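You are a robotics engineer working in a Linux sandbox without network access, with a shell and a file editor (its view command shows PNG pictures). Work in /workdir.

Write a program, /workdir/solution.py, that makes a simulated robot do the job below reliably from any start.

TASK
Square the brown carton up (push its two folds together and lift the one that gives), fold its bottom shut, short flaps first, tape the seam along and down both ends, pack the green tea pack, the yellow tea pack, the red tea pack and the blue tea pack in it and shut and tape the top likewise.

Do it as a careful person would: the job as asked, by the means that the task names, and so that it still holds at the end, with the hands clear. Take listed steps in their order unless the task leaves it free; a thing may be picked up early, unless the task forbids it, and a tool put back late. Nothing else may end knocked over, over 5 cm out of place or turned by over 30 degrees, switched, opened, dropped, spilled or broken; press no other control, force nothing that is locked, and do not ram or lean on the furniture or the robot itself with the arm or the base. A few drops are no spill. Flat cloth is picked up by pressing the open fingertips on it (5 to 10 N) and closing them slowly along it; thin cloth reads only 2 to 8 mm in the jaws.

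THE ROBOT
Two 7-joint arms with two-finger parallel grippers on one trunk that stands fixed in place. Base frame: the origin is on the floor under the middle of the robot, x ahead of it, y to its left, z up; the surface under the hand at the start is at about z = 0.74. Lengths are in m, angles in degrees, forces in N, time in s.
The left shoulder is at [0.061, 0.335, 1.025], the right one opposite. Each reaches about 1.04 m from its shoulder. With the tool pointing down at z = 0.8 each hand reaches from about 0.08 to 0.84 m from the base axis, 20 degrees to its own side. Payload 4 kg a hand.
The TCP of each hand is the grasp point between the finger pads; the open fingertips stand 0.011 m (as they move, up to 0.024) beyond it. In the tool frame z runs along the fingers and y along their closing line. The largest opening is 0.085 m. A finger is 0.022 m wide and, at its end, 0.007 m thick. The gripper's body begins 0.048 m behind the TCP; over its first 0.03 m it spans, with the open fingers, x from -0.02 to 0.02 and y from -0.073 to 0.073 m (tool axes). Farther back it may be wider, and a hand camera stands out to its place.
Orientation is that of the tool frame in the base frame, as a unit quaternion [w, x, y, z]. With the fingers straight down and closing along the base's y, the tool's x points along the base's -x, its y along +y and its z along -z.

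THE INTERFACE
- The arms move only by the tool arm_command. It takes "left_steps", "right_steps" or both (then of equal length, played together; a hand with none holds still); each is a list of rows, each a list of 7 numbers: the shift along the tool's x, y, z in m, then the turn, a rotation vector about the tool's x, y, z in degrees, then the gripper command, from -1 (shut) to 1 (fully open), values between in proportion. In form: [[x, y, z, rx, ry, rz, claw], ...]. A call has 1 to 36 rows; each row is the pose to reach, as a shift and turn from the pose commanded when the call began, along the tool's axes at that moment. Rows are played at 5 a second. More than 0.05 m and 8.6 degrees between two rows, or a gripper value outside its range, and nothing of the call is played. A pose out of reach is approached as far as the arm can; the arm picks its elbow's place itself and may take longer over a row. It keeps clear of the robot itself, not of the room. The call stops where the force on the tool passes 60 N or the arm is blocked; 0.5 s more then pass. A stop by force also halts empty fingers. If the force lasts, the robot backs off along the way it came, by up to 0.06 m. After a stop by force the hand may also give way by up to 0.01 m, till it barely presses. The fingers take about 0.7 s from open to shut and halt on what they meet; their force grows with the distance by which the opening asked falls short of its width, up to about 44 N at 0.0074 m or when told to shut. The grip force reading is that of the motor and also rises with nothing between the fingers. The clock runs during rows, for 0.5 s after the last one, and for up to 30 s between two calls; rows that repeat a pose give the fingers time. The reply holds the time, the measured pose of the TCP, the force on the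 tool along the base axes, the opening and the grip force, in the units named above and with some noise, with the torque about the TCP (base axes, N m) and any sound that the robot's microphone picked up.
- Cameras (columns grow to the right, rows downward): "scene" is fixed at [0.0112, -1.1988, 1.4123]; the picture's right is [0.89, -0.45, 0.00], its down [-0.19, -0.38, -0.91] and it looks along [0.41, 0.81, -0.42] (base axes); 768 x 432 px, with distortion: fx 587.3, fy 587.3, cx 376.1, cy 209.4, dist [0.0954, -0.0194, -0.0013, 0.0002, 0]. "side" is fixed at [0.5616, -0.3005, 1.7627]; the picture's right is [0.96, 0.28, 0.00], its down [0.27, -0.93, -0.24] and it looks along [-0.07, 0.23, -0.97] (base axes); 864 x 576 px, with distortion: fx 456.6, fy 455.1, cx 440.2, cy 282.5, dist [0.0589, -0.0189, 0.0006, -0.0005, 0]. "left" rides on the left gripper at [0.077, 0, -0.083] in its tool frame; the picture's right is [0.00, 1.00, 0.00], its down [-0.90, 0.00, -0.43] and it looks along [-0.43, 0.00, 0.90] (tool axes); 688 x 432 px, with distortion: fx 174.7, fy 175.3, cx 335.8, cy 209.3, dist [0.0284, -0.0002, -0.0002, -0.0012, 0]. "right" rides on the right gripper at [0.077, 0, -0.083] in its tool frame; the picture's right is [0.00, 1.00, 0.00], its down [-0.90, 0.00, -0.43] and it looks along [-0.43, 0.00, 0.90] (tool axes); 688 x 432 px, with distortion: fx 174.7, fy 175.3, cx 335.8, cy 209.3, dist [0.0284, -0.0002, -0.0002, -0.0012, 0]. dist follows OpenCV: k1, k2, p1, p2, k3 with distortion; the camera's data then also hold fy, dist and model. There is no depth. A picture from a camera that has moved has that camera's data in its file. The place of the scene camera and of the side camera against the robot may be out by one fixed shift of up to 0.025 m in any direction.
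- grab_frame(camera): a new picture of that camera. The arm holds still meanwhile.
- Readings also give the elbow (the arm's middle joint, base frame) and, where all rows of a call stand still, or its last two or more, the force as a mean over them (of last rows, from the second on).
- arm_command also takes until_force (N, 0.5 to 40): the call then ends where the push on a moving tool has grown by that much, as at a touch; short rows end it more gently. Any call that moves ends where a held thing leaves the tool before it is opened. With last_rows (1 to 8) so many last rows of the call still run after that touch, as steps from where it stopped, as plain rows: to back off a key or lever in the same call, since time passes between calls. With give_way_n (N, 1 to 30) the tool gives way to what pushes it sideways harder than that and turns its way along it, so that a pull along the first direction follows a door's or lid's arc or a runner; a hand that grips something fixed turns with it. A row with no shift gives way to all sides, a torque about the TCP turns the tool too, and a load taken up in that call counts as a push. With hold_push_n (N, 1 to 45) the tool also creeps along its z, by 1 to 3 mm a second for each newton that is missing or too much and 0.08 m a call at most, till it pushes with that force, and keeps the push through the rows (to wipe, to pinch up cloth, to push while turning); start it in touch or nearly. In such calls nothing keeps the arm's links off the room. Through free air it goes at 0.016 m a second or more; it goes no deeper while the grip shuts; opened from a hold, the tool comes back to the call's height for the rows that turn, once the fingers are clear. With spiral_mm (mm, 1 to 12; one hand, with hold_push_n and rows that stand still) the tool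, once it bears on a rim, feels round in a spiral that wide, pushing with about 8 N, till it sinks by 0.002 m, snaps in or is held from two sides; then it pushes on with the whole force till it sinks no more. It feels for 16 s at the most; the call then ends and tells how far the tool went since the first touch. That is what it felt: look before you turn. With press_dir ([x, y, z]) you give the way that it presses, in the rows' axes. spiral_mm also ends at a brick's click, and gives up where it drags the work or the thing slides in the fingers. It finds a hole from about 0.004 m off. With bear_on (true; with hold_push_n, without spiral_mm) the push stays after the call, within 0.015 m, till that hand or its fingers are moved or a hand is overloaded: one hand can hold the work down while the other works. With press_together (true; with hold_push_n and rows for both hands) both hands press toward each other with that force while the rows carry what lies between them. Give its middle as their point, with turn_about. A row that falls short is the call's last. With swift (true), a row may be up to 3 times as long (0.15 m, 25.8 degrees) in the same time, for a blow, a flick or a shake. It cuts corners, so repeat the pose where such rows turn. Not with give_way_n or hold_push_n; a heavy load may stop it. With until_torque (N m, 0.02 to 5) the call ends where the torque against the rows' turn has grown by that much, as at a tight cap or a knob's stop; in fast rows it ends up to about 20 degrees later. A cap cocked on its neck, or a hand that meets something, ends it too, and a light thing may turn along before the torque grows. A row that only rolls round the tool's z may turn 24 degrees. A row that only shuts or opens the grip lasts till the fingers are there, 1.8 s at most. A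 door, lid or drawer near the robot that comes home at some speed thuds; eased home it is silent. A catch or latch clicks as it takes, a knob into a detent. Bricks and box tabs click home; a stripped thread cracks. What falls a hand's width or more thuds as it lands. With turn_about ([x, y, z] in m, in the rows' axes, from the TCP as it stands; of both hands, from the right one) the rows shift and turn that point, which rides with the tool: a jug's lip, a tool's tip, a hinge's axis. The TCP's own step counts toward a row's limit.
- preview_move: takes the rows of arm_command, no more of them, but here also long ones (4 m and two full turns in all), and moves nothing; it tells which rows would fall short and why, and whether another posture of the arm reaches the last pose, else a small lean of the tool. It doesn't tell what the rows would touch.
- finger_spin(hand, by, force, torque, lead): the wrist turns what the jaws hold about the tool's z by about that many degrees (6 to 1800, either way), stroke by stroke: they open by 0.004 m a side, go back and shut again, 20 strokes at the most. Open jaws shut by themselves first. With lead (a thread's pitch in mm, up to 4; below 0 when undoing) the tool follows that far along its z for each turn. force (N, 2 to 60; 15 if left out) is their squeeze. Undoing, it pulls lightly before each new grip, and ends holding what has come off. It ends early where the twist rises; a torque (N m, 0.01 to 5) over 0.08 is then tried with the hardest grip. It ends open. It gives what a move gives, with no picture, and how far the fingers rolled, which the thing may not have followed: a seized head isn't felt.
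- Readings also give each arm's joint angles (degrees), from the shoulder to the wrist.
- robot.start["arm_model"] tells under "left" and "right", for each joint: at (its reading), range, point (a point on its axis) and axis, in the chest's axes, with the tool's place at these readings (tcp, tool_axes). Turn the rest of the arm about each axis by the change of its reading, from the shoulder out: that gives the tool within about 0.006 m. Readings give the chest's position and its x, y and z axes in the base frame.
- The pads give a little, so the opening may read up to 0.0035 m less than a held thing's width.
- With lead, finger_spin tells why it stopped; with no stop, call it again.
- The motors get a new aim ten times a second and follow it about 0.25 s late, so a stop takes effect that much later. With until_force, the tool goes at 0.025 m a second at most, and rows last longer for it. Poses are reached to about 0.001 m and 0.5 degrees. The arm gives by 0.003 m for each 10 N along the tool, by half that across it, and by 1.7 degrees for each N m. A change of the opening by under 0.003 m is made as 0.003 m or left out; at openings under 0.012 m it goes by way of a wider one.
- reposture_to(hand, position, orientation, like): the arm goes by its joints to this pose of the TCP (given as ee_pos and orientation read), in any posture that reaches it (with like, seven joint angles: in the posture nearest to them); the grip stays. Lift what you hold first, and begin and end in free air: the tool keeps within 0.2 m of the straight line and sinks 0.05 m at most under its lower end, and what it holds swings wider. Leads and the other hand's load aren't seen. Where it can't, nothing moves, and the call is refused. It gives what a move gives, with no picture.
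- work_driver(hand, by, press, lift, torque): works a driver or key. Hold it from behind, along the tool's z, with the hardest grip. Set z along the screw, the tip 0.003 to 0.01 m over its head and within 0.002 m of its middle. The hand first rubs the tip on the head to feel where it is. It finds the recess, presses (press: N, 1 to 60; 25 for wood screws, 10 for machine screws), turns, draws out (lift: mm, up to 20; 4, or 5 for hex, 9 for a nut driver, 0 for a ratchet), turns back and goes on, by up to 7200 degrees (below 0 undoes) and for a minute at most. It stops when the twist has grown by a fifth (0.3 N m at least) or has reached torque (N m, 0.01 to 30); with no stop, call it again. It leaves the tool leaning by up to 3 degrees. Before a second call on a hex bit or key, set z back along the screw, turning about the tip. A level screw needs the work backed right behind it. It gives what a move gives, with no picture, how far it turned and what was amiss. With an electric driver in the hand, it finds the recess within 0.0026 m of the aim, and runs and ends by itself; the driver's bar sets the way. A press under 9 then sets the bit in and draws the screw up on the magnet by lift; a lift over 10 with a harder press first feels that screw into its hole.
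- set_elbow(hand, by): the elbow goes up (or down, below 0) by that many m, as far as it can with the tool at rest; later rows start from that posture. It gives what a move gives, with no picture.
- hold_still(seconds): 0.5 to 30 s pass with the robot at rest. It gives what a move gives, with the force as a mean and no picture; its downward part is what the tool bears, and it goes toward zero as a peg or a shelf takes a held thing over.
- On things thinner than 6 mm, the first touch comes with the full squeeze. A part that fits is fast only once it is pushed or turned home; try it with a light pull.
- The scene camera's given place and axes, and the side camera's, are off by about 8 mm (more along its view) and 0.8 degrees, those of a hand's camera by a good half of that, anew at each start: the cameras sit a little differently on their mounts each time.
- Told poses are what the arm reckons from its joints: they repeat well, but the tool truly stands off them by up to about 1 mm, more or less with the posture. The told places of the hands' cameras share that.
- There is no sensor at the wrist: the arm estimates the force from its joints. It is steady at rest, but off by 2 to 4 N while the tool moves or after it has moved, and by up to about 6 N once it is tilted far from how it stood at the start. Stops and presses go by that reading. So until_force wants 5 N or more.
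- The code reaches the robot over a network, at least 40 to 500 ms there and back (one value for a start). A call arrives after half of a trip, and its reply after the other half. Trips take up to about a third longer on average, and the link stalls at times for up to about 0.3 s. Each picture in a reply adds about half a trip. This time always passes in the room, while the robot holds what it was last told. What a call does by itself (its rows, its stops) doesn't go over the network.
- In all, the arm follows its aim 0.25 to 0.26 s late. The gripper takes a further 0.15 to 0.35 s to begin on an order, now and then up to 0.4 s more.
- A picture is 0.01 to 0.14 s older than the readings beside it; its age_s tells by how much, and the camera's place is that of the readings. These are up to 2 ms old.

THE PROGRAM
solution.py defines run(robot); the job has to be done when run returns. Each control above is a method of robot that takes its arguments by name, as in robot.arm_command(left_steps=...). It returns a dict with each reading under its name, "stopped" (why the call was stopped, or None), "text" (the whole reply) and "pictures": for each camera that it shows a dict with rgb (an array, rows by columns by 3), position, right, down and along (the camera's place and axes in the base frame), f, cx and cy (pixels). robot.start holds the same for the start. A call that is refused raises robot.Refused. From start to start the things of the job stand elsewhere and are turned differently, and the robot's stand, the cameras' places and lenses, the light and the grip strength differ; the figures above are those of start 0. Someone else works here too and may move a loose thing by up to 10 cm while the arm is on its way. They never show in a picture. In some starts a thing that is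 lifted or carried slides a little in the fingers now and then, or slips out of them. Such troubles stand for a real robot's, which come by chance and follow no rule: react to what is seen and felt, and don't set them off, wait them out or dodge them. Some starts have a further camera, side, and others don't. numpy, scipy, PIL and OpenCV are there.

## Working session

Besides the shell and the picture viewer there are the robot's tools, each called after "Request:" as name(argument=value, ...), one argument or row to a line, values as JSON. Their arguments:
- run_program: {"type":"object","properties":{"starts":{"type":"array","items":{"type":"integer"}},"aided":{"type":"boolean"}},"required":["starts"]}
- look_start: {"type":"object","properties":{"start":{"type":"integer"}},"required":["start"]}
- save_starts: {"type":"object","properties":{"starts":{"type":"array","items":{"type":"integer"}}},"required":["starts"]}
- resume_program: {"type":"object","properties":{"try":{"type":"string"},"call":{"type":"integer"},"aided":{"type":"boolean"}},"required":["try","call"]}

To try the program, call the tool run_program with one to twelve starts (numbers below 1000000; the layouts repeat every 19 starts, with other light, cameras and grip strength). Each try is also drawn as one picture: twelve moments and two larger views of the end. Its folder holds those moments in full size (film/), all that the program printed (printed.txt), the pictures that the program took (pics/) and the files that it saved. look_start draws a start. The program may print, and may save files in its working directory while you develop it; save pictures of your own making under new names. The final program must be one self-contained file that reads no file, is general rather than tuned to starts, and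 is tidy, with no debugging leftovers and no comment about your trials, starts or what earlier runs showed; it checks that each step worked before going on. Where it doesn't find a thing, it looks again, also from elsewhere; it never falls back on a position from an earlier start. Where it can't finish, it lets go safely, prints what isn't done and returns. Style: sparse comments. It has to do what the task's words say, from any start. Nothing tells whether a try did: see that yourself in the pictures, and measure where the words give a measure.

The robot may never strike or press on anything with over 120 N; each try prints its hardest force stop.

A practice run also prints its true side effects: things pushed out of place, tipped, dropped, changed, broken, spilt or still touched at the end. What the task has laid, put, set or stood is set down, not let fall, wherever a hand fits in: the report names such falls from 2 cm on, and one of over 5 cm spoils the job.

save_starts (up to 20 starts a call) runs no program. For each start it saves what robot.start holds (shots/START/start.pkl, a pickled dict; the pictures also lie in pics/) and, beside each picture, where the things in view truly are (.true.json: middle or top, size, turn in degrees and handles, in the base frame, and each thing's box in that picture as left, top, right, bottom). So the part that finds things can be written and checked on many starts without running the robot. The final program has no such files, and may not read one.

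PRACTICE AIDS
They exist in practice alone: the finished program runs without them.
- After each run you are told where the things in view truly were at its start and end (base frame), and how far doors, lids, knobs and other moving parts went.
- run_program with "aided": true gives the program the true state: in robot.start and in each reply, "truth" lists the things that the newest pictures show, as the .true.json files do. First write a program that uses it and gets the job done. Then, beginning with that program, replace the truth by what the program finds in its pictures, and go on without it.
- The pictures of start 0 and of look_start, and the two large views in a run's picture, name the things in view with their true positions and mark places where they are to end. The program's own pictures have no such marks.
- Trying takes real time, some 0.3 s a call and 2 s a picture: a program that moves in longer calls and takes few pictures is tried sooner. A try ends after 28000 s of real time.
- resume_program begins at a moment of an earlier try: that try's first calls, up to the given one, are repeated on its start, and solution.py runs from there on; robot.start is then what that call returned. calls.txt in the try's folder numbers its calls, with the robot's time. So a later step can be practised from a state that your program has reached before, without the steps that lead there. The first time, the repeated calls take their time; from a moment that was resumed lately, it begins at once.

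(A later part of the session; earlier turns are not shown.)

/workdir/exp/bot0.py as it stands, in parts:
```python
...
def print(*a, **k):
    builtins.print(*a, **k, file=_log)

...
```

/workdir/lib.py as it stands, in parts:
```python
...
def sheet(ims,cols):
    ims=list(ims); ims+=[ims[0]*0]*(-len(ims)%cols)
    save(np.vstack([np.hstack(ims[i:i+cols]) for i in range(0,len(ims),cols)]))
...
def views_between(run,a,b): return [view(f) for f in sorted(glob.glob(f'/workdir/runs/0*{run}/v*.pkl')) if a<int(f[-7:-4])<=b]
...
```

```bash
cd /workdir && cat src/taper.py
```

```text
GUN_GRIP = pose((-0.183, 0.031, 0.004), turn(Y, -30) @ aim(-Z, X))
END, TOP = HALF[0] + CARD / 2 + ROLLER, LID + ROLLER

# The roller's x, y and z by the seam, whose x points away from the robot; the gun's lean; its push along x and z.
READY = (0.03, -0.13, 0.035, 25, 0, 0)
TO_FAR_END = [READY, (0.06, -0.11, 0.085, 15, 0, 0), (0.1, 0, 0.09, 10, 0, 0), (END + 0.015, 0, 0.08, 5, 0, 0),
              (END + 0.012, 0, 0.002, 0, 0, 0)]
UP_FAR_END = [(END, 0, 0.002, 0, -9.5, 0), (END, 0, 0.046, 0, -9.5, 0), (END + 0.004, 0, 0.048, 0, 0, 0),
              (END + 0.003, 0, TOP + 0.013, 0, 0, 0), (0.092, 0, TOP + 0.011, -2, 0, 0)]
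FAR_HALF = [(0.092, 0, TOP, -2, 0, -5), (0.045, 0, TOP, -6, 0, -5), (0, 0, TOP, -10, 0, -5)]
NEAR_HALF = [(-0.04, 0, TOP, 15, 0, -5), (-0.08, 0, TOP, 40, 0, -8), (-0.097, 0, TOP, 44, 0, -8),
             (-0.1, 0, TOP + 0.005, 46, 0, 0)]
TO_NEAR_END = [(-END - 0.007, 0, TOP + 0.003, 47, 0, 0), (-END - 0.006, 0, 0.044, 48, 0, 0)]
DOWN_NEAR_END = [(-END, 0, 0.042, 48, 10, 0), (-END, 0, -0.004, 48, 11.5, 0)]
CUT = [(-END, 0, -0.004, 25, 8, 0), (-END - 0.02, 0, 0.005, 28, 0, 0), (-END - 0.02, -0.13, 0.03, 25, 0, 0), READY]


def taping(row, grip, strength=30):
    """The tool pose for a row; the hand goes as far beyond it as the arm and jaws of that strength give."""
    *roller, lean, push_x, push_z = row
    T = pose(roller, turn(Y, -lean) @ np.column_stack([-Z, X, -Y])) @ grip
    force = vec(push_x, 0, push_z)
    shift, twist = (np.interp(strength, (21, 44), give) for give in ((0.00045, 0.00065), (5.3, 3.7)))
    return pose(T[:3, 3] + force * (shift, 0, 0.001), turn(Y, twist * np.cross(roller - T[:3, 3], force)[1]) @ T[:3, :3])


class Taper(Bench):
    """The steps with the tape gun."""

    gun_grip, strength = GUN_GRIP, 30

    def seam(self):
        return self.box.middle() @ level(0, 0, 0, 180)

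    def along_seam(self, rows):
        return [self.seam() @ taping(row, self.gun_grip, self.strength) for row in rows]

    def seek_gun(self):
        for shift in (0, -0.1):
            gun, score = sweep_gun(self.look_around(shift=shift), GUN_RESTS, self.things("gun"))
            if score > GUN_SEEN:
                self.gun = gun
                return
        raise Trouble("the tape gun is not to be seen")

    def find_gun(self):
        views, others = self.eyes.look(R), self.things("gun")
        gun, score = fit_gun(views, self.gun, others=others)
        if score < 1.6 * GUN_SEEN:
            gun, score = fit_gun(views, self.gun, 0.12, 30, others)
        self.gun = gun if score > GUN_SEEN else None
        if self.gun is None:
            raise Trouble("the tape gun is not where it was")

    def gun_way(self, gun, height=0.05):
        """From a place of the gun on the table to where it is held ready; it is carried low, clear of the edge."""
        def low(T):
            return shifted(T, (TABLE + height - corners(gun_solids(T @ inv(self.gun_grip)))[:, 2].min()) * Z)

        rest, ready = gun @ self.gun_grip, self.along_seam([READY])[0]
        y = ready[1, 3] - 0.06
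        between = pose((np.clip(self.room.edge(y) + 0.14, 0.4, 0.48), y, TABLE + 0.22), blend(rest, ready, 0.6)[:3, :3])
        return [rest, *map(low, [rest, *stepped([rest, between, ready], 0.1, 25)]), ready]

    def take_gun(self, plan):
        """Grips the gun at the start of the way that `plan` gives."""
        arms = self.arms
        for _ in range(4):
            before, way = self.gun, plan()
            back = arms.above(R, way[0] @ pose(-0.12 * Z), 0)
            arms.begin({R: [arms.above(R, back, self.high()), back] + way}, {R: 0.06})
            self.descend(R, back, "gun")
            self.find_gun()
            if off(before, self.gun) < 0.03:
                break
        way = plan()
        for back in (0.05, 0):
            self.descend(R, way[0] @ pose(-back * Z), "gun", 0.15)
        arms.grip({R: 0})
        if not 0.017 < arms.gap(R) < 0.036:
            raise Trouble("the fingers missed the tape gun")
        self.strength = arms.squeeze(R)
        return way

    def holds_gun(self):
        return self.arms.gap(R) > 0.012

    def measure_gun(self):
        """Looks how the gun sits in the fingers; true if that is plain to see."""
        views, tool = self.eyes.look(R), self.arms.at(R)
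        gun, score = fit_held_gun(views, tool @ inv(self.gun_grip), tool)
        if score > GUN_SEEN:
            self.gun_grip = inv(gun) @ tool
        return score > GUN_SEEN

    def check_gun(self, begun=False):
        """A strip that is begun is laid to its end, however the gun sits."""
        plain = self.measure_gun()
        shift, angle = apart(self.gun_grip, GUN_GRIP)
        if not self.holds_gun():
            raise Trouble("the tape gun slipped out of the fingers")
        if not begun and (not plain or shift > 0.016 or angle > 13):
            raise Trouble("the tape gun slid in the fingers")

    def lay_gun(self):
        """Puts the gun back where it lay at first."""
        arms, self.gun = self.arms, self.room.gun
        if self.holds_gun():
            way = self.gun_way(self.gun, 0.05 if self.measure_gun() else 0.15)[:0:-1]
            gun = arms.aim[R] @ inv(self.gun_grip)
            if (inv(self.seam()) @ gun)[1, 3] > -0.12:
                clear = shifted(arms.aim[R], max(0, self.high() - 0.06 - gun[2, 3]) * Z)
                way = [clear, raised(way[0], clear[2, 3]), *way]
            arms.move({R: way}, slack=0.05)
        self.release_gun()

    def release_gun(self):
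        arms = self.arms
        plain = self.holds_gun() and self.measure_gun()
        rest = self.gun @ self.gun_grip
        if plain:
            arms.move({R: [shifted(rest, 0.05 * Z), shifted(rest, 0.01 * Z)]})
        if self.holds_gun():
            arms.move({R: shifted(rest, -0.003 * Z)}, until_force=7)
        if not plain or not self.holds_gun():
            self.gun = None
        arms.grip({R: 0.06})
        arms.move({R: arms.aim[R] @ pose(-0.08 * Z)}, slack=0.05)

    def gun_astray(self):
        """Whether the gun has fallen over, or has left its place and could go back to it."""
        shift, angle = apart(self.gun @ GUN_MIDDLE, self.room.gun @ GUN_MIDDLE)
        home = np.pad(corners(gun_solids(self.room.gun)), ((0, 0), (0, 1)))
        return self.gun[2, 2] < 0.99 or (shift > 0.035 or angle > 18) and clearance(home, self.things("gun")) > 0.01

    def right_gun(self):
        """Takes the gun back to its place. If it has fallen over, it is tipped a quarter turn toward its side plate."""
        def plan():
            rest = self.gun @ self.gun_grip
            return [rest, arms.above(R, rest, self.high())]

        arms, home = self.arms, self.room.gun @ GUN_MIDDLE
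        roll = 90 * round(bearing(self.gun[2, 2::-1]) / 90)
        spot = GUN_GRIP[:3, 3] * (1, 1, 0) - 0.027 * bool(roll) * X
        grips = [(pose(spot, turn(X, askew - roll) @ turn(Y, lean) @ GUN_GRIP[:3, :3]), askew, lean)
                 for askew in range(-24, 25, 12) for lean in range(-15, 61, 15)]
        grips = [g for g in grips if clearance(hand_balls(g[0], 0.06)[:1], gun_solids(np.eye(4))) > 0.003]
        costs = [self.lack(self.gun @ grip, "gun", 0.06) + 0.2 * abs(askew) + 0.1 * abs(lean) for grip, askew, lean in grips]
        self.gun_grip, askew, _ = grips[self.easiest(R, [[self.gun @ g[0]] for g in grips], costs)]
        self.park(L)
        arms.move({R: self.take_gun(plan)}, 0.1)
        self.gun_grip = about(spot, X, -askew) @ self.gun_grip
        yaws, rest = range(-180, 180, 30), turn(X, roll / 3 if abs(roll) < 180 else -105)
        goals = [gun_lying(*home[:2, 3], bearing(home[:, 0]) + yaw, rest) for yaw in yaws]
        costs = [self.lack(G @ self.gun_grip, "gun", 0.06) + 0.03 * abs(yaw) + 8 * abs(sind(yaw)) for G, yaw in zip(goals, yaws)]
        self.gun = goals[self.easiest(R, [[G @ self.gun_grip] for G in goals], costs)]
        self.hover({R: [self.gun @ self.gun_grip]})
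        self.release_gun()
        self.gun = None
        self.rise(R)

    def stroke(self, rows, speed):
        """Rolls through the rows. Where the roller catches and prises the fingers apart, it goes on without a push."""
        arms = self.arms
        for row in rows:
            before = arms.aim[R]
            arms.move({R: self.along_seam([row])}, speed, 20)
            if arms.gap(R) > 0.03:
                arms.move({R: before}, speed, 20)
                self.check_gun(begun=True)
                arms.move({R: self.along_seam([(*row[:4], 0, 0)])}, speed, 20)
            if not self.holds_gun():
                raise Trouble("the tape gun slipped out of the fingers")

    def tape(self):
        """Runs one strip up the far end, along the seam and down the near end."""
        arms = self.arms

        def hold(z):
            return self.seam() @ tool_at((-0.07, 0, LID + z), leaning(-X, 12, -1), (0.011, 0, tip(0.075)))

        def brace(z, out=0.0):
            return self.seam() @ tool_at((0.02, 0.045 + out, LID + z), leaning(Y, 45), (-0.011, 0, tip(0.075)))

        def plan():
            strip = TO_FAR_END + UP_FAR_END + FAR_HALF + NEAR_HALF + TO_NEAR_END + DOWN_NEAR_END + CUT
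            return self.gun_way(self.gun) + self.along_seam(strip) + self.gun_way(self.room.gun)[::-1]

        self.park(R)
        self.approach(lambda: {L: [hold(0), hold(0.05), brace(0.05, 0.06), brace(0)]}, {L: 0.075})
        arms.move({L: hold(0.06)})
        arms.move({L: hold(-0.018)}, 0.05)
        self.gun_grip = GUN_GRIP
        self.take_gun(plan)
        try:
            arms.move({R: self.gun_way(self.gun)[1:]})
            self.check_gun()
            arms.move({R: self.along_seam(TO_FAR_END)})
            self.check_gun()
            self.stroke(UP_FAR_END, 0.04)
            self.check_gun(begun=True)
            self.stroke(FAR_HALF, 0.05)
            arms.move({L: hold(0.03)}, 0.06)
            arms.move({L: [shifted(hold(0.05), 0.14 * self.seam()[:3, 1]), brace(0.05, 0.1)]})
            self.stroke(NEAR_HALF, 0.05)
            arms.move({L: [brace(0.05), brace(0.01)]})
            arms.move({L: [brace(-0.015), shifted(brace(-0.015), -0.004 * self.seam()[:3, 0])]}, 0.04)
            self.check_gun(begun=True)
            self.stroke(TO_NEAR_END + DOWN_NEAR_END, 0.035)
            arms.move({R: self.along_seam(CUT)}, 0.08, 20)
            self.expect(flaps=SHUT)
        except Trouble:
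            arms.move({R: shifted(arms.aim[R], 0.02 * unit(arms.at(R)[:3, 3] - arms.aim[R][:3, 3] + 0.002 * Z))})
            raise
        finally:
            self.rise(L)
            self.lay_gun()
        self.rise(R)
        self.inspect()

    def inspect(self):
        B = self.box.middle()
        self.arms.begin({L: [B @ pose((-0.12, -0.05, LID + 0.09), aim((0, 0.3, -1), -X))],
                         R: [B @ pose((0.12, 0.05, LID + 0.09), aim((0, -0.2, -1), X))]}, {L: OPEN, R: OPEN})
        views = self.eyes.look()
        self.rise()
        if not self.match_box(views) or self.box.flaps != SHUT:
            raise Trouble("the flaps did not stay shut")
        if not all(tape_shown(views, self.box)):
            raise Trouble("the tape did not stick all along")
        self.box = self.earlier = self.box.but(wall=90, taped=True)
```

```bash
cd /workdir && sed -n 1,200p lib.py | head -150; ls tries/ 2>/dev/null | tail -10; ls
```

```text
import glob, os, pickle, json
for _f in ['base','kin','arms','box','cam','shapes','fit','eyes','room','see','bench','folder','taper','packer','job']:
    if os.path.exists(f'/workdir/src/{_f}.py'): exec(compile(open(f'/workdir/src/{_f}.py').read(),f'/workdir/src/{_f}.py','exec'))
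np.set_printoptions(precision=4, suppress=True, linewidth=170)
from PIL import Image, ImageDraw
def load(f): return pickle.load(open(f,'rb'))
def plane(v,F,x0,x1,y0,y1,res):
    xs=np.arange(x0,x1,res); ys=np.arange(y1,y0,-res)
    g=np.stack([*np.meshgrid(xs,ys),np.zeros((len(ys),len(xs)))],-1)
    return v.sample(carry(F,g))
def grid(im,x0,x1,y0,y1,res,step=0.01):
    im=im.copy()
    for x in np.arange(np.ceil(x0/step),x1/step):
        for y in np.arange(np.ceil(y0/step),y1/step):
            big=(x%5==0 and y%5==0)
            cv2.circle(im,(int(round((x*step-x0)/res)),int(round((y1-y*step)/res))),2 if big else 1,(0,255,255) if big else (255,255,255),-1)
            if big: cv2.putText(im,f'{x*step*1000:.0f},{y*step*1000:.0f}',(int((x*step-x0)/res)+3,int((y1-y*step)/res)-3),0,0.35,(0,255,255))
    return im
def save(im,f='/workdir/tmp/a.png'): Image.fromarray(np.clip(im,0,255).astype(np.uint8)).save(f)
_d=load('/workdir/shots/0/start.pkl')
CH={h:Chain(_d['arm_model'][h],pose(_d['chest position'])) for h in (L,R)}
Q0={h:np.radians(_d[h+'_joint angles']) for h in (L,R)}
def sind(a): return math.sin(math.radians(a))
def cosd(a): return math.cos(math.radians(a))
def tool_at(point, rot, local): return pose(np.array(point) - rot @ np.array(local), rot)
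def bestq(h,path):
    best=(-1,None)
    for q in CH[h].postures(path[0],Q0[h]):
        if CH[h].margin(q)<=best[0]: continue
        e,m=CH[h].follow(path,q)
        if m>best[0]: best=(m,q)
    return best
def leaning(to, deg, cam=1):
    to = unit(to)
    return turn(np.cross(Z, to), deg) @ aim(-Z, -cam * to)
def gun_at(p, way, lean):
    side = np.cross(-Z, -way)
    return pose(p, turn(np.cross(Z, way), lean) @ np.column_stack([-Z, -way, side]))
HAND0=np.array([(0,s*.045,0,.012) for s in (1,-1)]+[(0,s*.053,-.045,.021) for s in (1,-1)]+[(0,s*.035,-.07,.022) for s in (1,-1)]+[(.06,s*.028,-.16,.025) for s in (1,-1)]+[(0,0,-.075,.03),(0,0,-.11,.042),(0,0,-.15,.042),(0,0,-.19,.04),(0,0,-.23,.04),(0,0,-.27,.045),(0,0,-.31,.055),(.083,0,-.097,.022),(-.045,0,-.115,.027)])
GUN=np.array([(-.275,.031,0,.028),(-.23,.031,0,.025),(-.185,.031,0,.025),(-.1,.057,0,.058),(-.04,.01,0,.03),(0,0,0,.027)])
def put(T,S): return np.column_stack([carry(T,S[:,:3]),S[:,3]])
def balls(h,q):
    T,p,a=CH[h].forward(q)
    t=np.linspace(0,1,6)[1:-1,None]
    arm=np.vstack([np.c_[p[1]+(p[3]-p[1])*t,[.05]*4],np.c_[p[3]+(p[5]-p[3])*t,[.045]*4],[[*p[1],.07],[*p[3],.07],[*p[0],.05]]])
    return np.vstack([put(T,HAND0),arm])
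def gapof(A,B):
    return (np.linalg.norm(A[:,None,:3]-B[None,:,:3],axis=2)-A[:,None,3]-B[None,:,3]).min()
def track(h,path,q):
    out=[]
    for T in path:
        q,m=CH[h].solve(T,q,8)
        if m>1e-3: return None
        out.append(q)
    return out
def stretch(h,T):
    return np.linalg.norm(T[:3,3]-0.31*T[:3,2]-CH[h].points[1])
def ends(f,res=0.0005):
    v=view(f); p=v.p; B=Box(**p['guess']).frame(); s=1 if carry(inv(B),v.T[:3,3])[0]>0 else -1
    F=B@pose((s*0.1035,0,0),np.column_stack([s*Y,Z,s*X]))
    return plane(v,F,-.085,.085,-.06,.07,res)

_w=open('/workdir/dev/wrap.py').read()
exec(_w[_w.index('def true_box'):_w.index('class Spy')]); exec(_w[_w.index('def true_gun'):_w.index('class Aided')])
def view(f,n=None):
    if n is not None: f=glob.glob(f'/workdir/runs/0*{f}*/v{n:03d}.pkl')[0]
    p=load(f); v=View(p,p['cam'],np.vstack([CH[h].balls(p['joints'][h],p['gaps'][h],p['hands'][h]) for h in (L,R)]))
    m=os.path.dirname(f)+'/mount.pkl'
    v.T=v.T@(load(m)[p['cam']] if os.path.exists(m) else p['mount']); v.p=p; v.name=f[-20:-4]
    return v
def overlay(v,solids,size=(440,330),others=(),im=None):
    pts=np.vstack([carry(T,s.points) for s,T in solids]); e=np.vstack([s.ways for s,T in solids]).any(1)
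    px=v.pixels(pts[seen(v,solids,others)&e])
    if not len(px): return cv2.resize(v.rgb,size)
    lo,hi=px.min(0)-10,px.max(0)+10; k=min(np.array(size)/(hi-lo)); o=np.array(size)/2-k*(lo+hi)/2
    out=cv2.warpAffine(np.uint8(255*(v.rgb/255)**.75) if im is None else im,np.array([[k,0,o[0]],[0,k,o[1]]]),size,flags=cv2.INTER_CUBIC)
    for q in px*k+o: cv2.circle(out,tuple(np.round(q).astype(int)),1,(0,255,255),-1)
    cv2.putText(out,v.name,(2,10),0,.35,(255,255,0))
    return out
def sheet(ims,cols):
    ims=list(ims); ims+=[ims[0]*0]*(-len(ims)%cols)
    save(np.vstack([np.hstack(ims[i:i+cols]) for i in range(0,len(ims),cols)]))
def views(d,step=None):
    fs=sorted(glob.glob(f'/workdir/runs/0*{d}/v*.pkl'))
    return [view(f) for f in fs if step is None or load(f)['step'].split()[0] in str(step).split(',')]

exec(_w[_w.index('def plain'):_w.index('def freeze')])
class Fake:
    Refused=KeyError
    start=_d
def job_at(run,call):
    st=load(glob.glob(f'/workdir/runs/0*{run}/state{call:03d}.pkl')[0]); j=Job(Fake()); vars(j).update(alive(st['d'])); j.arms.aim=st['aim']; return j
def states(run): return sorted(int(f[-7:-4]) for f in glob.glob(f'/workdir/runs/0*{run}/state*.pkl'))
def views_between(run,a,b): return [view(f) for f in sorted(glob.glob(f'/workdir/runs/0*{run}/v*.pkl')) if a<int(f[-7:-4])<=b]
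def jobs():
    for s,d in sorted(load('/workdir/tmp/jobs.pkl').items()):
        j=Job(Fake()); vars(j).update(alive(d)); yield s,j
__pycache__
dev
ed.py
exp
last
lg
lib.py
log.txt
mk
mont.py
nt
old_src
pics
py
runs
shots
sm
solution.py
src
start0
summ.py
tmp
```

```bash
cd /workdir && ./lg 62_start46 304 338 200; ./lg 62_start46 565 625 200
```

```text
305 approach:5 L:F-3,6,-2 g0.0 R:F1,1,0 g85.1 | 0.433 -0.202 y-97.8 w90.1 f[-1 -1 1 0]
~ box 0.24 0.434 -0.204 y-98.0 w90.0 f[-3 0 0 0]  err 1.6 0.4 y-0.1 w-0.1
309 fold:24 L:F-3,3,-1 g0.0 R:F1,0,1 g85.1 
310 fold:26 L:F-2,2,3 g0.0 R:e1,-1,3 F-1,0,7 g85.8 | 0.434 -0.202 y-98.1 w90.1 f[89 88 1 0]
311 fold:27 L:F-2,4,-2 g0.0 | 0.434 -0.202 y-98.0 w90.1 f[89 89 1 0]
312 fold:29 L:F-2,4,0 g34.9 
313 fold:30 L:F-1,3,0 g3.5 s24 | 0.434 -0.202 y-98.0 w90.1 f[89 89 0 0]
314 fold:33 L:F-2,4,3 g3.5 | 0.434 -0.202 y-98.4 w90.1 f[89 89 64 0]
315 fold:35 R:F2,0,2 g85.1 | 0.434 -0.202 y-98.2 w90.1 f[88 88 64 0]
316 fold:36 R:e-1,1,6 F-2,-1,15 g85.8 | 0.432 -0.202 y-98.5 w90.1 f[89 89 65 80]
317 fold:37 L:F-4,4,-2 g3.5 | 0.433 -0.203 y-98.5 w90.1 f[89 89 38 84]
318 fold:38 L:F-3,2,-1 g28.2 s0 | 0.433 -0.203 y-98.5 w90.1 f[89 89 36 84]
319 fold:39 L:F0,3,1 g28.2 
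320 fold:40 R:F0,0,0 g85.1 | 0.433 -0.203 y-98.5 w90.1 f[86 86 36 42]
321 fold:42 L:F0,5,-2 g28.2 R:F1,0,1 g85.1 
== 19 turn_lengthwise call 321 cpu 79
322 approach:5 L:F-2,4,-2 g28.2 R:F1,0,1 g85.1 | 0.433 -0.202 y-98.5 w90.1 f[86 86 36 42]
323 approach:5 reposture_to L:F-3,4,0 g28.2 [-35  63 -84  90  -6  60  44]->[  20    5  -50  105 -150  -42   95] | 0.433 -0.203 y-98.5 w90.1 f[86 86 36 42]
324 approach:5 L:F-3,1,0 g60.2 R:F1,0,1 g60.2 | 0.433 -0.202 y-98.5 w90.1 f[86 86 36 42]
~ box 0.40 0.434 -0.204 y-98.7 w90.0 f[86 86 36 42]  err 1.9 0.8 y-0.2 w-0.1
328 handle:2 L:F-3,3,-2 g60.2 R:F2,1,2 g60.2 
329 handle:3 L:e-7,0,-1 F-12,6,1 g60.5 R:e6,-2,0 F11,-2,-2 g60.2 | 0.433 -0.204 y-98.8 w90.1 f[86 86 36 42]
330 handle:5 L:e-3,5,-1 F-8,12,2 g60.8 R:e3,-7,0 F7,-8,-1 g60.5 | 0.445 -0.201 y-154.8 w90.1 f[86 86 36 41]
331 handle:6 L:F-2,3,-1 g60.2 R:F2,1,1 g60.2 | 0.445 -0.200 y-155.0 w90.1 f[86 86 36 41]
332 handle:7 L:F-1,1,0 g60.2 R:F2,1,2 g60.2 
== 20 tape call 332 cpu 81
333 park:2 R:F2,1,0 g60.2 | 0.445 -0.200 y-154.9 w90.1 f[86 86 36 41]
334 approach:5 L:F0,3,-1 g74.9 | 0.445 -0.200 y-155.0 w90.1 f[86 86 36 41]
~ box 0.32 0.446 -0.200 y-155.0 w90.0 f[86 86 36 42]  err -1.2 0.3 y-0.0 w-0.1
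338 tape:16 L:F0,2,-1 g74.9 
565 let_go:7 L:F0,2,0 g85.1 R:F1,0,0 g85.1 | 0.362 -0.234 y-166.4
== 25 turn_lengthwise call 565 cpu 126
566 approach:5 L:F0,4,0 g60.5 R:F3,0,1 g60.5 
~ box 0.44 0.359 -0.236 y-166.7  err 3.2 1.1 y-0.3 w0.0
570 handle:2 L:F0,2,0 g60.5 R:F1,0,1 g60.5 
571 handle:3 L:e-1,6,-1 F-3,17,1 g61.1 R:e2,-6,1 F3,-14,0 g60.8 | 0.362 -0.236 y-166.5
572 handle:5 L:e-2,5,-1 F-7,13,2 g60.5 R:e3,-7,1 F5,-11,1 g60.8 | 0.446 -0.201 y-155.0
573 handle:6 L:e3,-7,0 F0,4,-2 g59.2 R:e-4,7,1 F1,0,3 g60.5 | 0.445 -0.199 y-154.9 >stop4l left-tool
574 handle:6 L:F1,2,-1 g59.2 R:F2,1,2 g60.5 
575 handle:7 L:F-2,2,-1 g59.2 R:F2,1,2 g60.5 
== 26 tape call 575 cpu 128
576 park:2 R:e-1,0,-2 F2,1,2 g60.5 
577 approach:5 L:F-1,2,-1 g75.2 
~ box 0.39 0.447 -0.199 y-155.0  err -1.6 0.9 y-0.1 w0.0
581 tape:16 L:F-1,2,-1 g75.2 
582 tape:17 L:e1,-1,16 F-4,6,22 g79.4 
583 take_gun:6 R:F1,0,2 g60.5 
584 take_gun:6 reposture_to R:F0,2,2 g60.5 [-22   5 -11  93   1  81  10]->[-66  11 -47  97  -1  46  20] 
585 take_gun:6 R:F1,1,2 g60.5 
586 descend:3 R:F0,1,2 g60.5 
~ gun 0.48 err 0.9mm 0.1
589 descend:3 R:F0,2,2 g60.5 | 0.445 -0.199 y-155.0
590 descend:3 R:F0,1,1 g60.5 
591 take_gun:14 R:F2,1,1 g22.1 s28 
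592 tape:21 R:F3,2,-2 g22.1 | 0.445 -0.200 y-154.9
~ held gun True 0.46 [ 1.1  2.3 -1.1] [0.  0.1 0.6]
595 tape:23 R:F2,2,0 g22.1 
~ held gun True 0.47 [ 0.5  2.2 -0.5] [0.  0.2 0.5]
598 tape:25 R:e4,2,2 F10,6,0 g24.0 >heard: rip
599 tape:25 R:e3,1,0 F9,5,-4 g24.3 >heard: rip
600 tape:25 R:F1,2,-2 g22.1 
601 tape:25 R:F2,1,-2 g22.1 
602 tape:25 R:F5,3,-3 g22.1 
~ held gun True 0.46 [-1.1  2.3 -1.9] [0.  0.7 0.6]
605 tape:27 R:e0,2,6 F3,3,10 g22.1 >heard: rip
606 tape:27 R:e1,2,7 F5,3,12 g22.1 >heard: rip
607 tape:27 R:e0,2,7 F5,3,13 g22.4 >heard: rip
608 tape:28 L:e0,0,-6 F-2,2,-1 g74.9 >stop4l left-tool
609 tape:28 L:F-1,3,0 g74.9 R:e0,1,6 F3,3,12 g22.1 
610 tape:29 L:F-2,4,0 g74.9 | 0.446 -0.199 y-154.9
611 tape:30 R:e0,0,5 F6,2,10 g22.1 >heard: rip, rip, rip
612 tape:30 R:e1,0,4 F4,3,9 g23.0 >heard: rip
613 tape:30 R:e1,0,4 F4,2,10 g23.0 >heard: rip
614 tape:30 R:F3,2,-2 g22.1 
615 tape:31 L:F-2,3,-1 g74.9 
616 tape:32 L:e4,1,14 F-2,11,21 g77.4 
~ held gun True 0.48 [ 1.4  1.5 -2.9] [0.  2.1 1.1]
619 tape:34 R:F2,2,-2 g22.1 
620 tape:34 R:F2,2,-1 g22.1 
621 tape:34 R:e-3,-1,0 F-6,-2,-2 g25.6 >heard: rip
622 tape:34 R:e-3,-1,1 F-4,0,0 g26.2 >heard: rip, snap, rip
623 tape:35 R:F0,0,-1 g22.1 | 0.448 -0.199 y-154.9 >heard: snap
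624 tape:41 L:e0,0,-57 F-1,4,-1 g73.9 >stop3l left-tool
625 tape:41 L:F-2,0,1 g73.9 R:F2,0,-2 g22.1 
~ held gun True 0.47 [-0.5  4.6 -1.1] [ 0.   2.4 -0.5]
```

```bash
cd /workdir && ls runs/062_start46* | head -30; cat > /tmp/p.py <<'E'
from lib import *
vs=views_between('62_start46',359,367)+views_between('62_start46',602,604)
print([v.name for v in vs])
sheet([cv2.resize(v.rgb,(688,432)) for v in vs],2)
E
./py /tmp/p.py
```

```text
calls.txt
film
film.png
log.txt
pics
printed.txt
solution.py
state000.pkl
state020.pkl
state028.pkl
state037.pkl
state050.pkl
state060.pkl
state077.pkl
state086.pkl
state153.pkl
state162.pkl
state174.pkl
state184.pkl
state204.pkl
state224.pkl
state246.pkl
state266.pkl
state291.pkl
state304.pkl
state321.pkl
state332.pkl
state403.pkl
state412.pkl
state483.pkl
['062_start46/v361', '062_start46/v367', '062_start46/v604']
```

View /workdir/tmp/a.png

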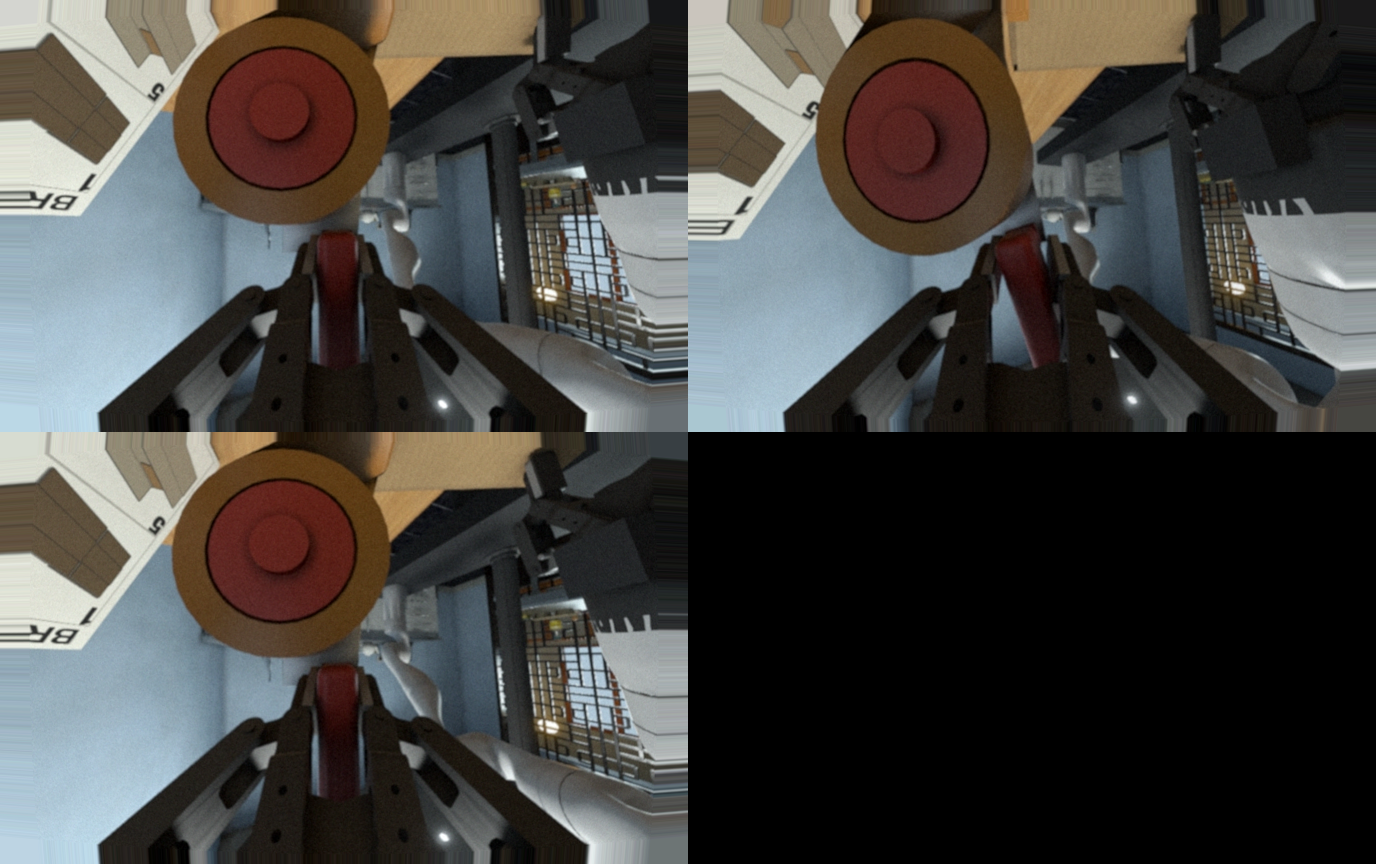

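```bash
cd /workdir && cat src/shapes.py; cat mk; ls dev
```

```text
# Middle and spread of the hue, and the least saturation.
HUES = {"green": (115, 45, 0.28), "yellow": (47, 11, 0.58), "red": (4, 13, 0.42), "blue": (222, 25, 0.2),
        "brown": (32, 16, 0.15)}


class Prism:
    """A convex solid about its middle, with points along its edges and on its faces."""

    def __init__(self, outline, height, hue):
        n = len(outline)
        low, high = (np.column_stack([outline, np.full(n, z * height / 2)]) for z in (-1, 1))
        normals = np.array([unit(np.cross(low[i] - low[i - 1], Z)) for i in range(n)] + [-Z, Z])
        self.planes = np.column_stack([normals, -(normals * np.vstack([low, low[0], high[0]])).sum(1)])
        rows = []
        for i in range(n):
            for a, b, faces, rounded in ((low[i - 1], low[i], (i, n), 0), (high[i - 1], high[i], (i, n + 1), 0),
                                         (low[i], high[i], (i, (i + 1) % n), n > 8)):
                count = round(np.linalg.norm(b - a) / 0.0075)
                rows += [(*(a + (b - a) * (k + 0.5) / count), *unit(b - a), *faces, rounded) for k in range(count)]
        if hue:
            for face, ring in enumerate([np.array([low[i - 1], low[i], high[i], high[i - 1]]) for i in range(n)] + [low, high]):
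                if np.linalg.norm(np.diff(ring, axis=0), axis=1).min() > 0.005:
                    spots = np.vstack([ring, (ring + np.roll(ring, 1, 0)) / 2])[::1 + 2 * (n > 8)]
                    rows += [(*(0.3 * ring.mean(0) + 0.7 * p), 0, 0, 0, face, face, 0) for p in spots]
        rows = np.array(rows)
        self.points, self.ways, self.faces, self.rounded = rows[:, :3], rows[:, 3:6], rows[:, 6:8].astype(int), rows[:, 8] > 0
        self.corners, self.hue = np.vstack([low, high]), hue

    def facing(self, eye):
        front = (self.planes @ np.append(eye, 1) > 0)[self.faces]
        return front.any(1) & ~(front.all(1) & self.rounded)

    def hides(self, eye, pts):
        start = pts @ self.planes[:, :3].T + self.planes[:, 3] - 0.0002
        rate = (eye - pts) @ self.planes[:, :3].T + 1e-12
        t = -start / rate
        return np.where(rate < 0, t, 0).max(1) < np.where(rate > 0, t, 1).min(1)


@functools.cache
def block(x, y, z, hue=None):
    return Prism(np.array([(-x, -y), (x, -y), (x, y), (-x, y)]) / 2, z, hue)


@functools.cache
def drum(radius, height, hue=None):
    return Prism([(radius * cosd(a), radius * sind(a)) for a in range(0, 360, 15 if radius > 0.02 else 30)], height, hue)


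def box_solids(box):
    solids, F = [], box.frame()
    along, out = vec(cosd(box.wall), sind(box.wall), 0), vec(sind(box.wall), -cosd(box.wall), 0)
    for i, angle in enumerate(box.flaps):
        k, s = i // 2, (-1, 1)[i % 2]
        middle = s * (WIDE * along + CARD * Y if k else LONG * X + CARD * out) / 2
        W = F @ level(*middle, bearing(s * (Y if k else out)))
        solids.append((block(CARD, (WIDE, LONG)[k], 2 * HINGE[k], "brown"), W))
        for end, a in ((W, angle), (W @ pose(rot=np.diag((1, -1, -1))), 90 * box.sealed)):
            solids.append((block(CARD, (WIDE, LONG)[k] - SLOT, FLAP, "brown"),
                           end @ pose(HINGE[k] * Z, turn(Y, -a)) @ pose(FLAP / 2 * Z)))
    return solids


HANDLE = (-0.237, 0.031, 0)
GUN_PARTS = (
    (block(0.112, 0.02, 0.028, "red"), HANDLE),
    (drum(0.054, 0.047), (-0.105, 0.0595, 0)),
    (drum(0.0375, 0.049, "red"), (-0.105, 0.0595, 0)),
    (drum(ROLLER, 0.051), (0, 0, 0)),
    (Prism([(-0.181, 0.014), (-0.027, -0.001), (0.002, 0.005), (-0.075, 0.076), (-0.181, 0.072)], 0.003, None), -0.0275 * Z))


def gun_solids(T):
    return [(shape, T @ pose(p)) for shape, p in GUN_PARTS]


def pack_solids(colour, T):
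    return [(block(*PACK, colour), T)]


def corners(solids):
    return np.vstack([carry(T, shape.corners) for shape, T in solids])


def clearance(balls, solids):
    return min((((carry(inv(T), balls[:, :3]) @ shape.planes[:, :3].T + shape.planes[:, 3]).max(1) - balls[:, 3]).min()
                for shape, T in solids), default=1)


def seen(view, solids, others=()):
    """Of each solid, which of its points the view shows."""
    eye = view.T[:3, 3]
    shown = np.concatenate([shape.facing(carry(inv(T), eye)) for shape, T in solids])
    pts = np.vstack([carry(T, shape.points) for shape, T in solids])
    shown[shown] = view.shows(pts[shown])
    owner = np.repeat(np.arange(len(solids)), [len(shape.points) for shape, _ in solids])
    for i, (shape, T) in enumerate((*solids, *others)):
        k = shown & (owner != i)
        shown[k] = ~shape.hides(carry(inv(T), eye), carry(inv(T), pts[k]))
    return shown
#!/usr/bin/env python3
"""./mk [last=N] [until=expr] [troubles=N] [run=44_start9 call=N] [probe=file]   or   ./mk final"""
import sys,glob,base64,pickle,py_compile,os
os.chdir('/workdir')
parts='base kin arms box cam shapes fit eyes room see bench folder taper packer job'.split()
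src=''.join(open(f'src/{p}.py').read() for p in parts)
if sys.argv[1:]!=['final']:
    dev={k:(v if k in('run','until','probe') else eval(v)) for k,v in (a.split('=',1) for a in sys.argv[1:])}
    if 'run' in dev:
        d=glob.glob(f"runs/0*{dev['run']}")[0]
        dev['state']=base64.b64encode(open(f"{d}/state{dev['call']:03d}.pkl",'rb').read()).decode(); print('resume',d,'call',dev['call'])
    if dev.get('probe'): src+=open(f"dev/{dev['probe']}.py").read()
    src+=open('dev/wrap.py').read()+f'\nDEV = {dev!r}\n'
open('solution.py','w').write(src); py_compile.compile('solution.py',doraise=True)
gd.py
mock.py
probe.py
tapesearch.py
wrap.py
```

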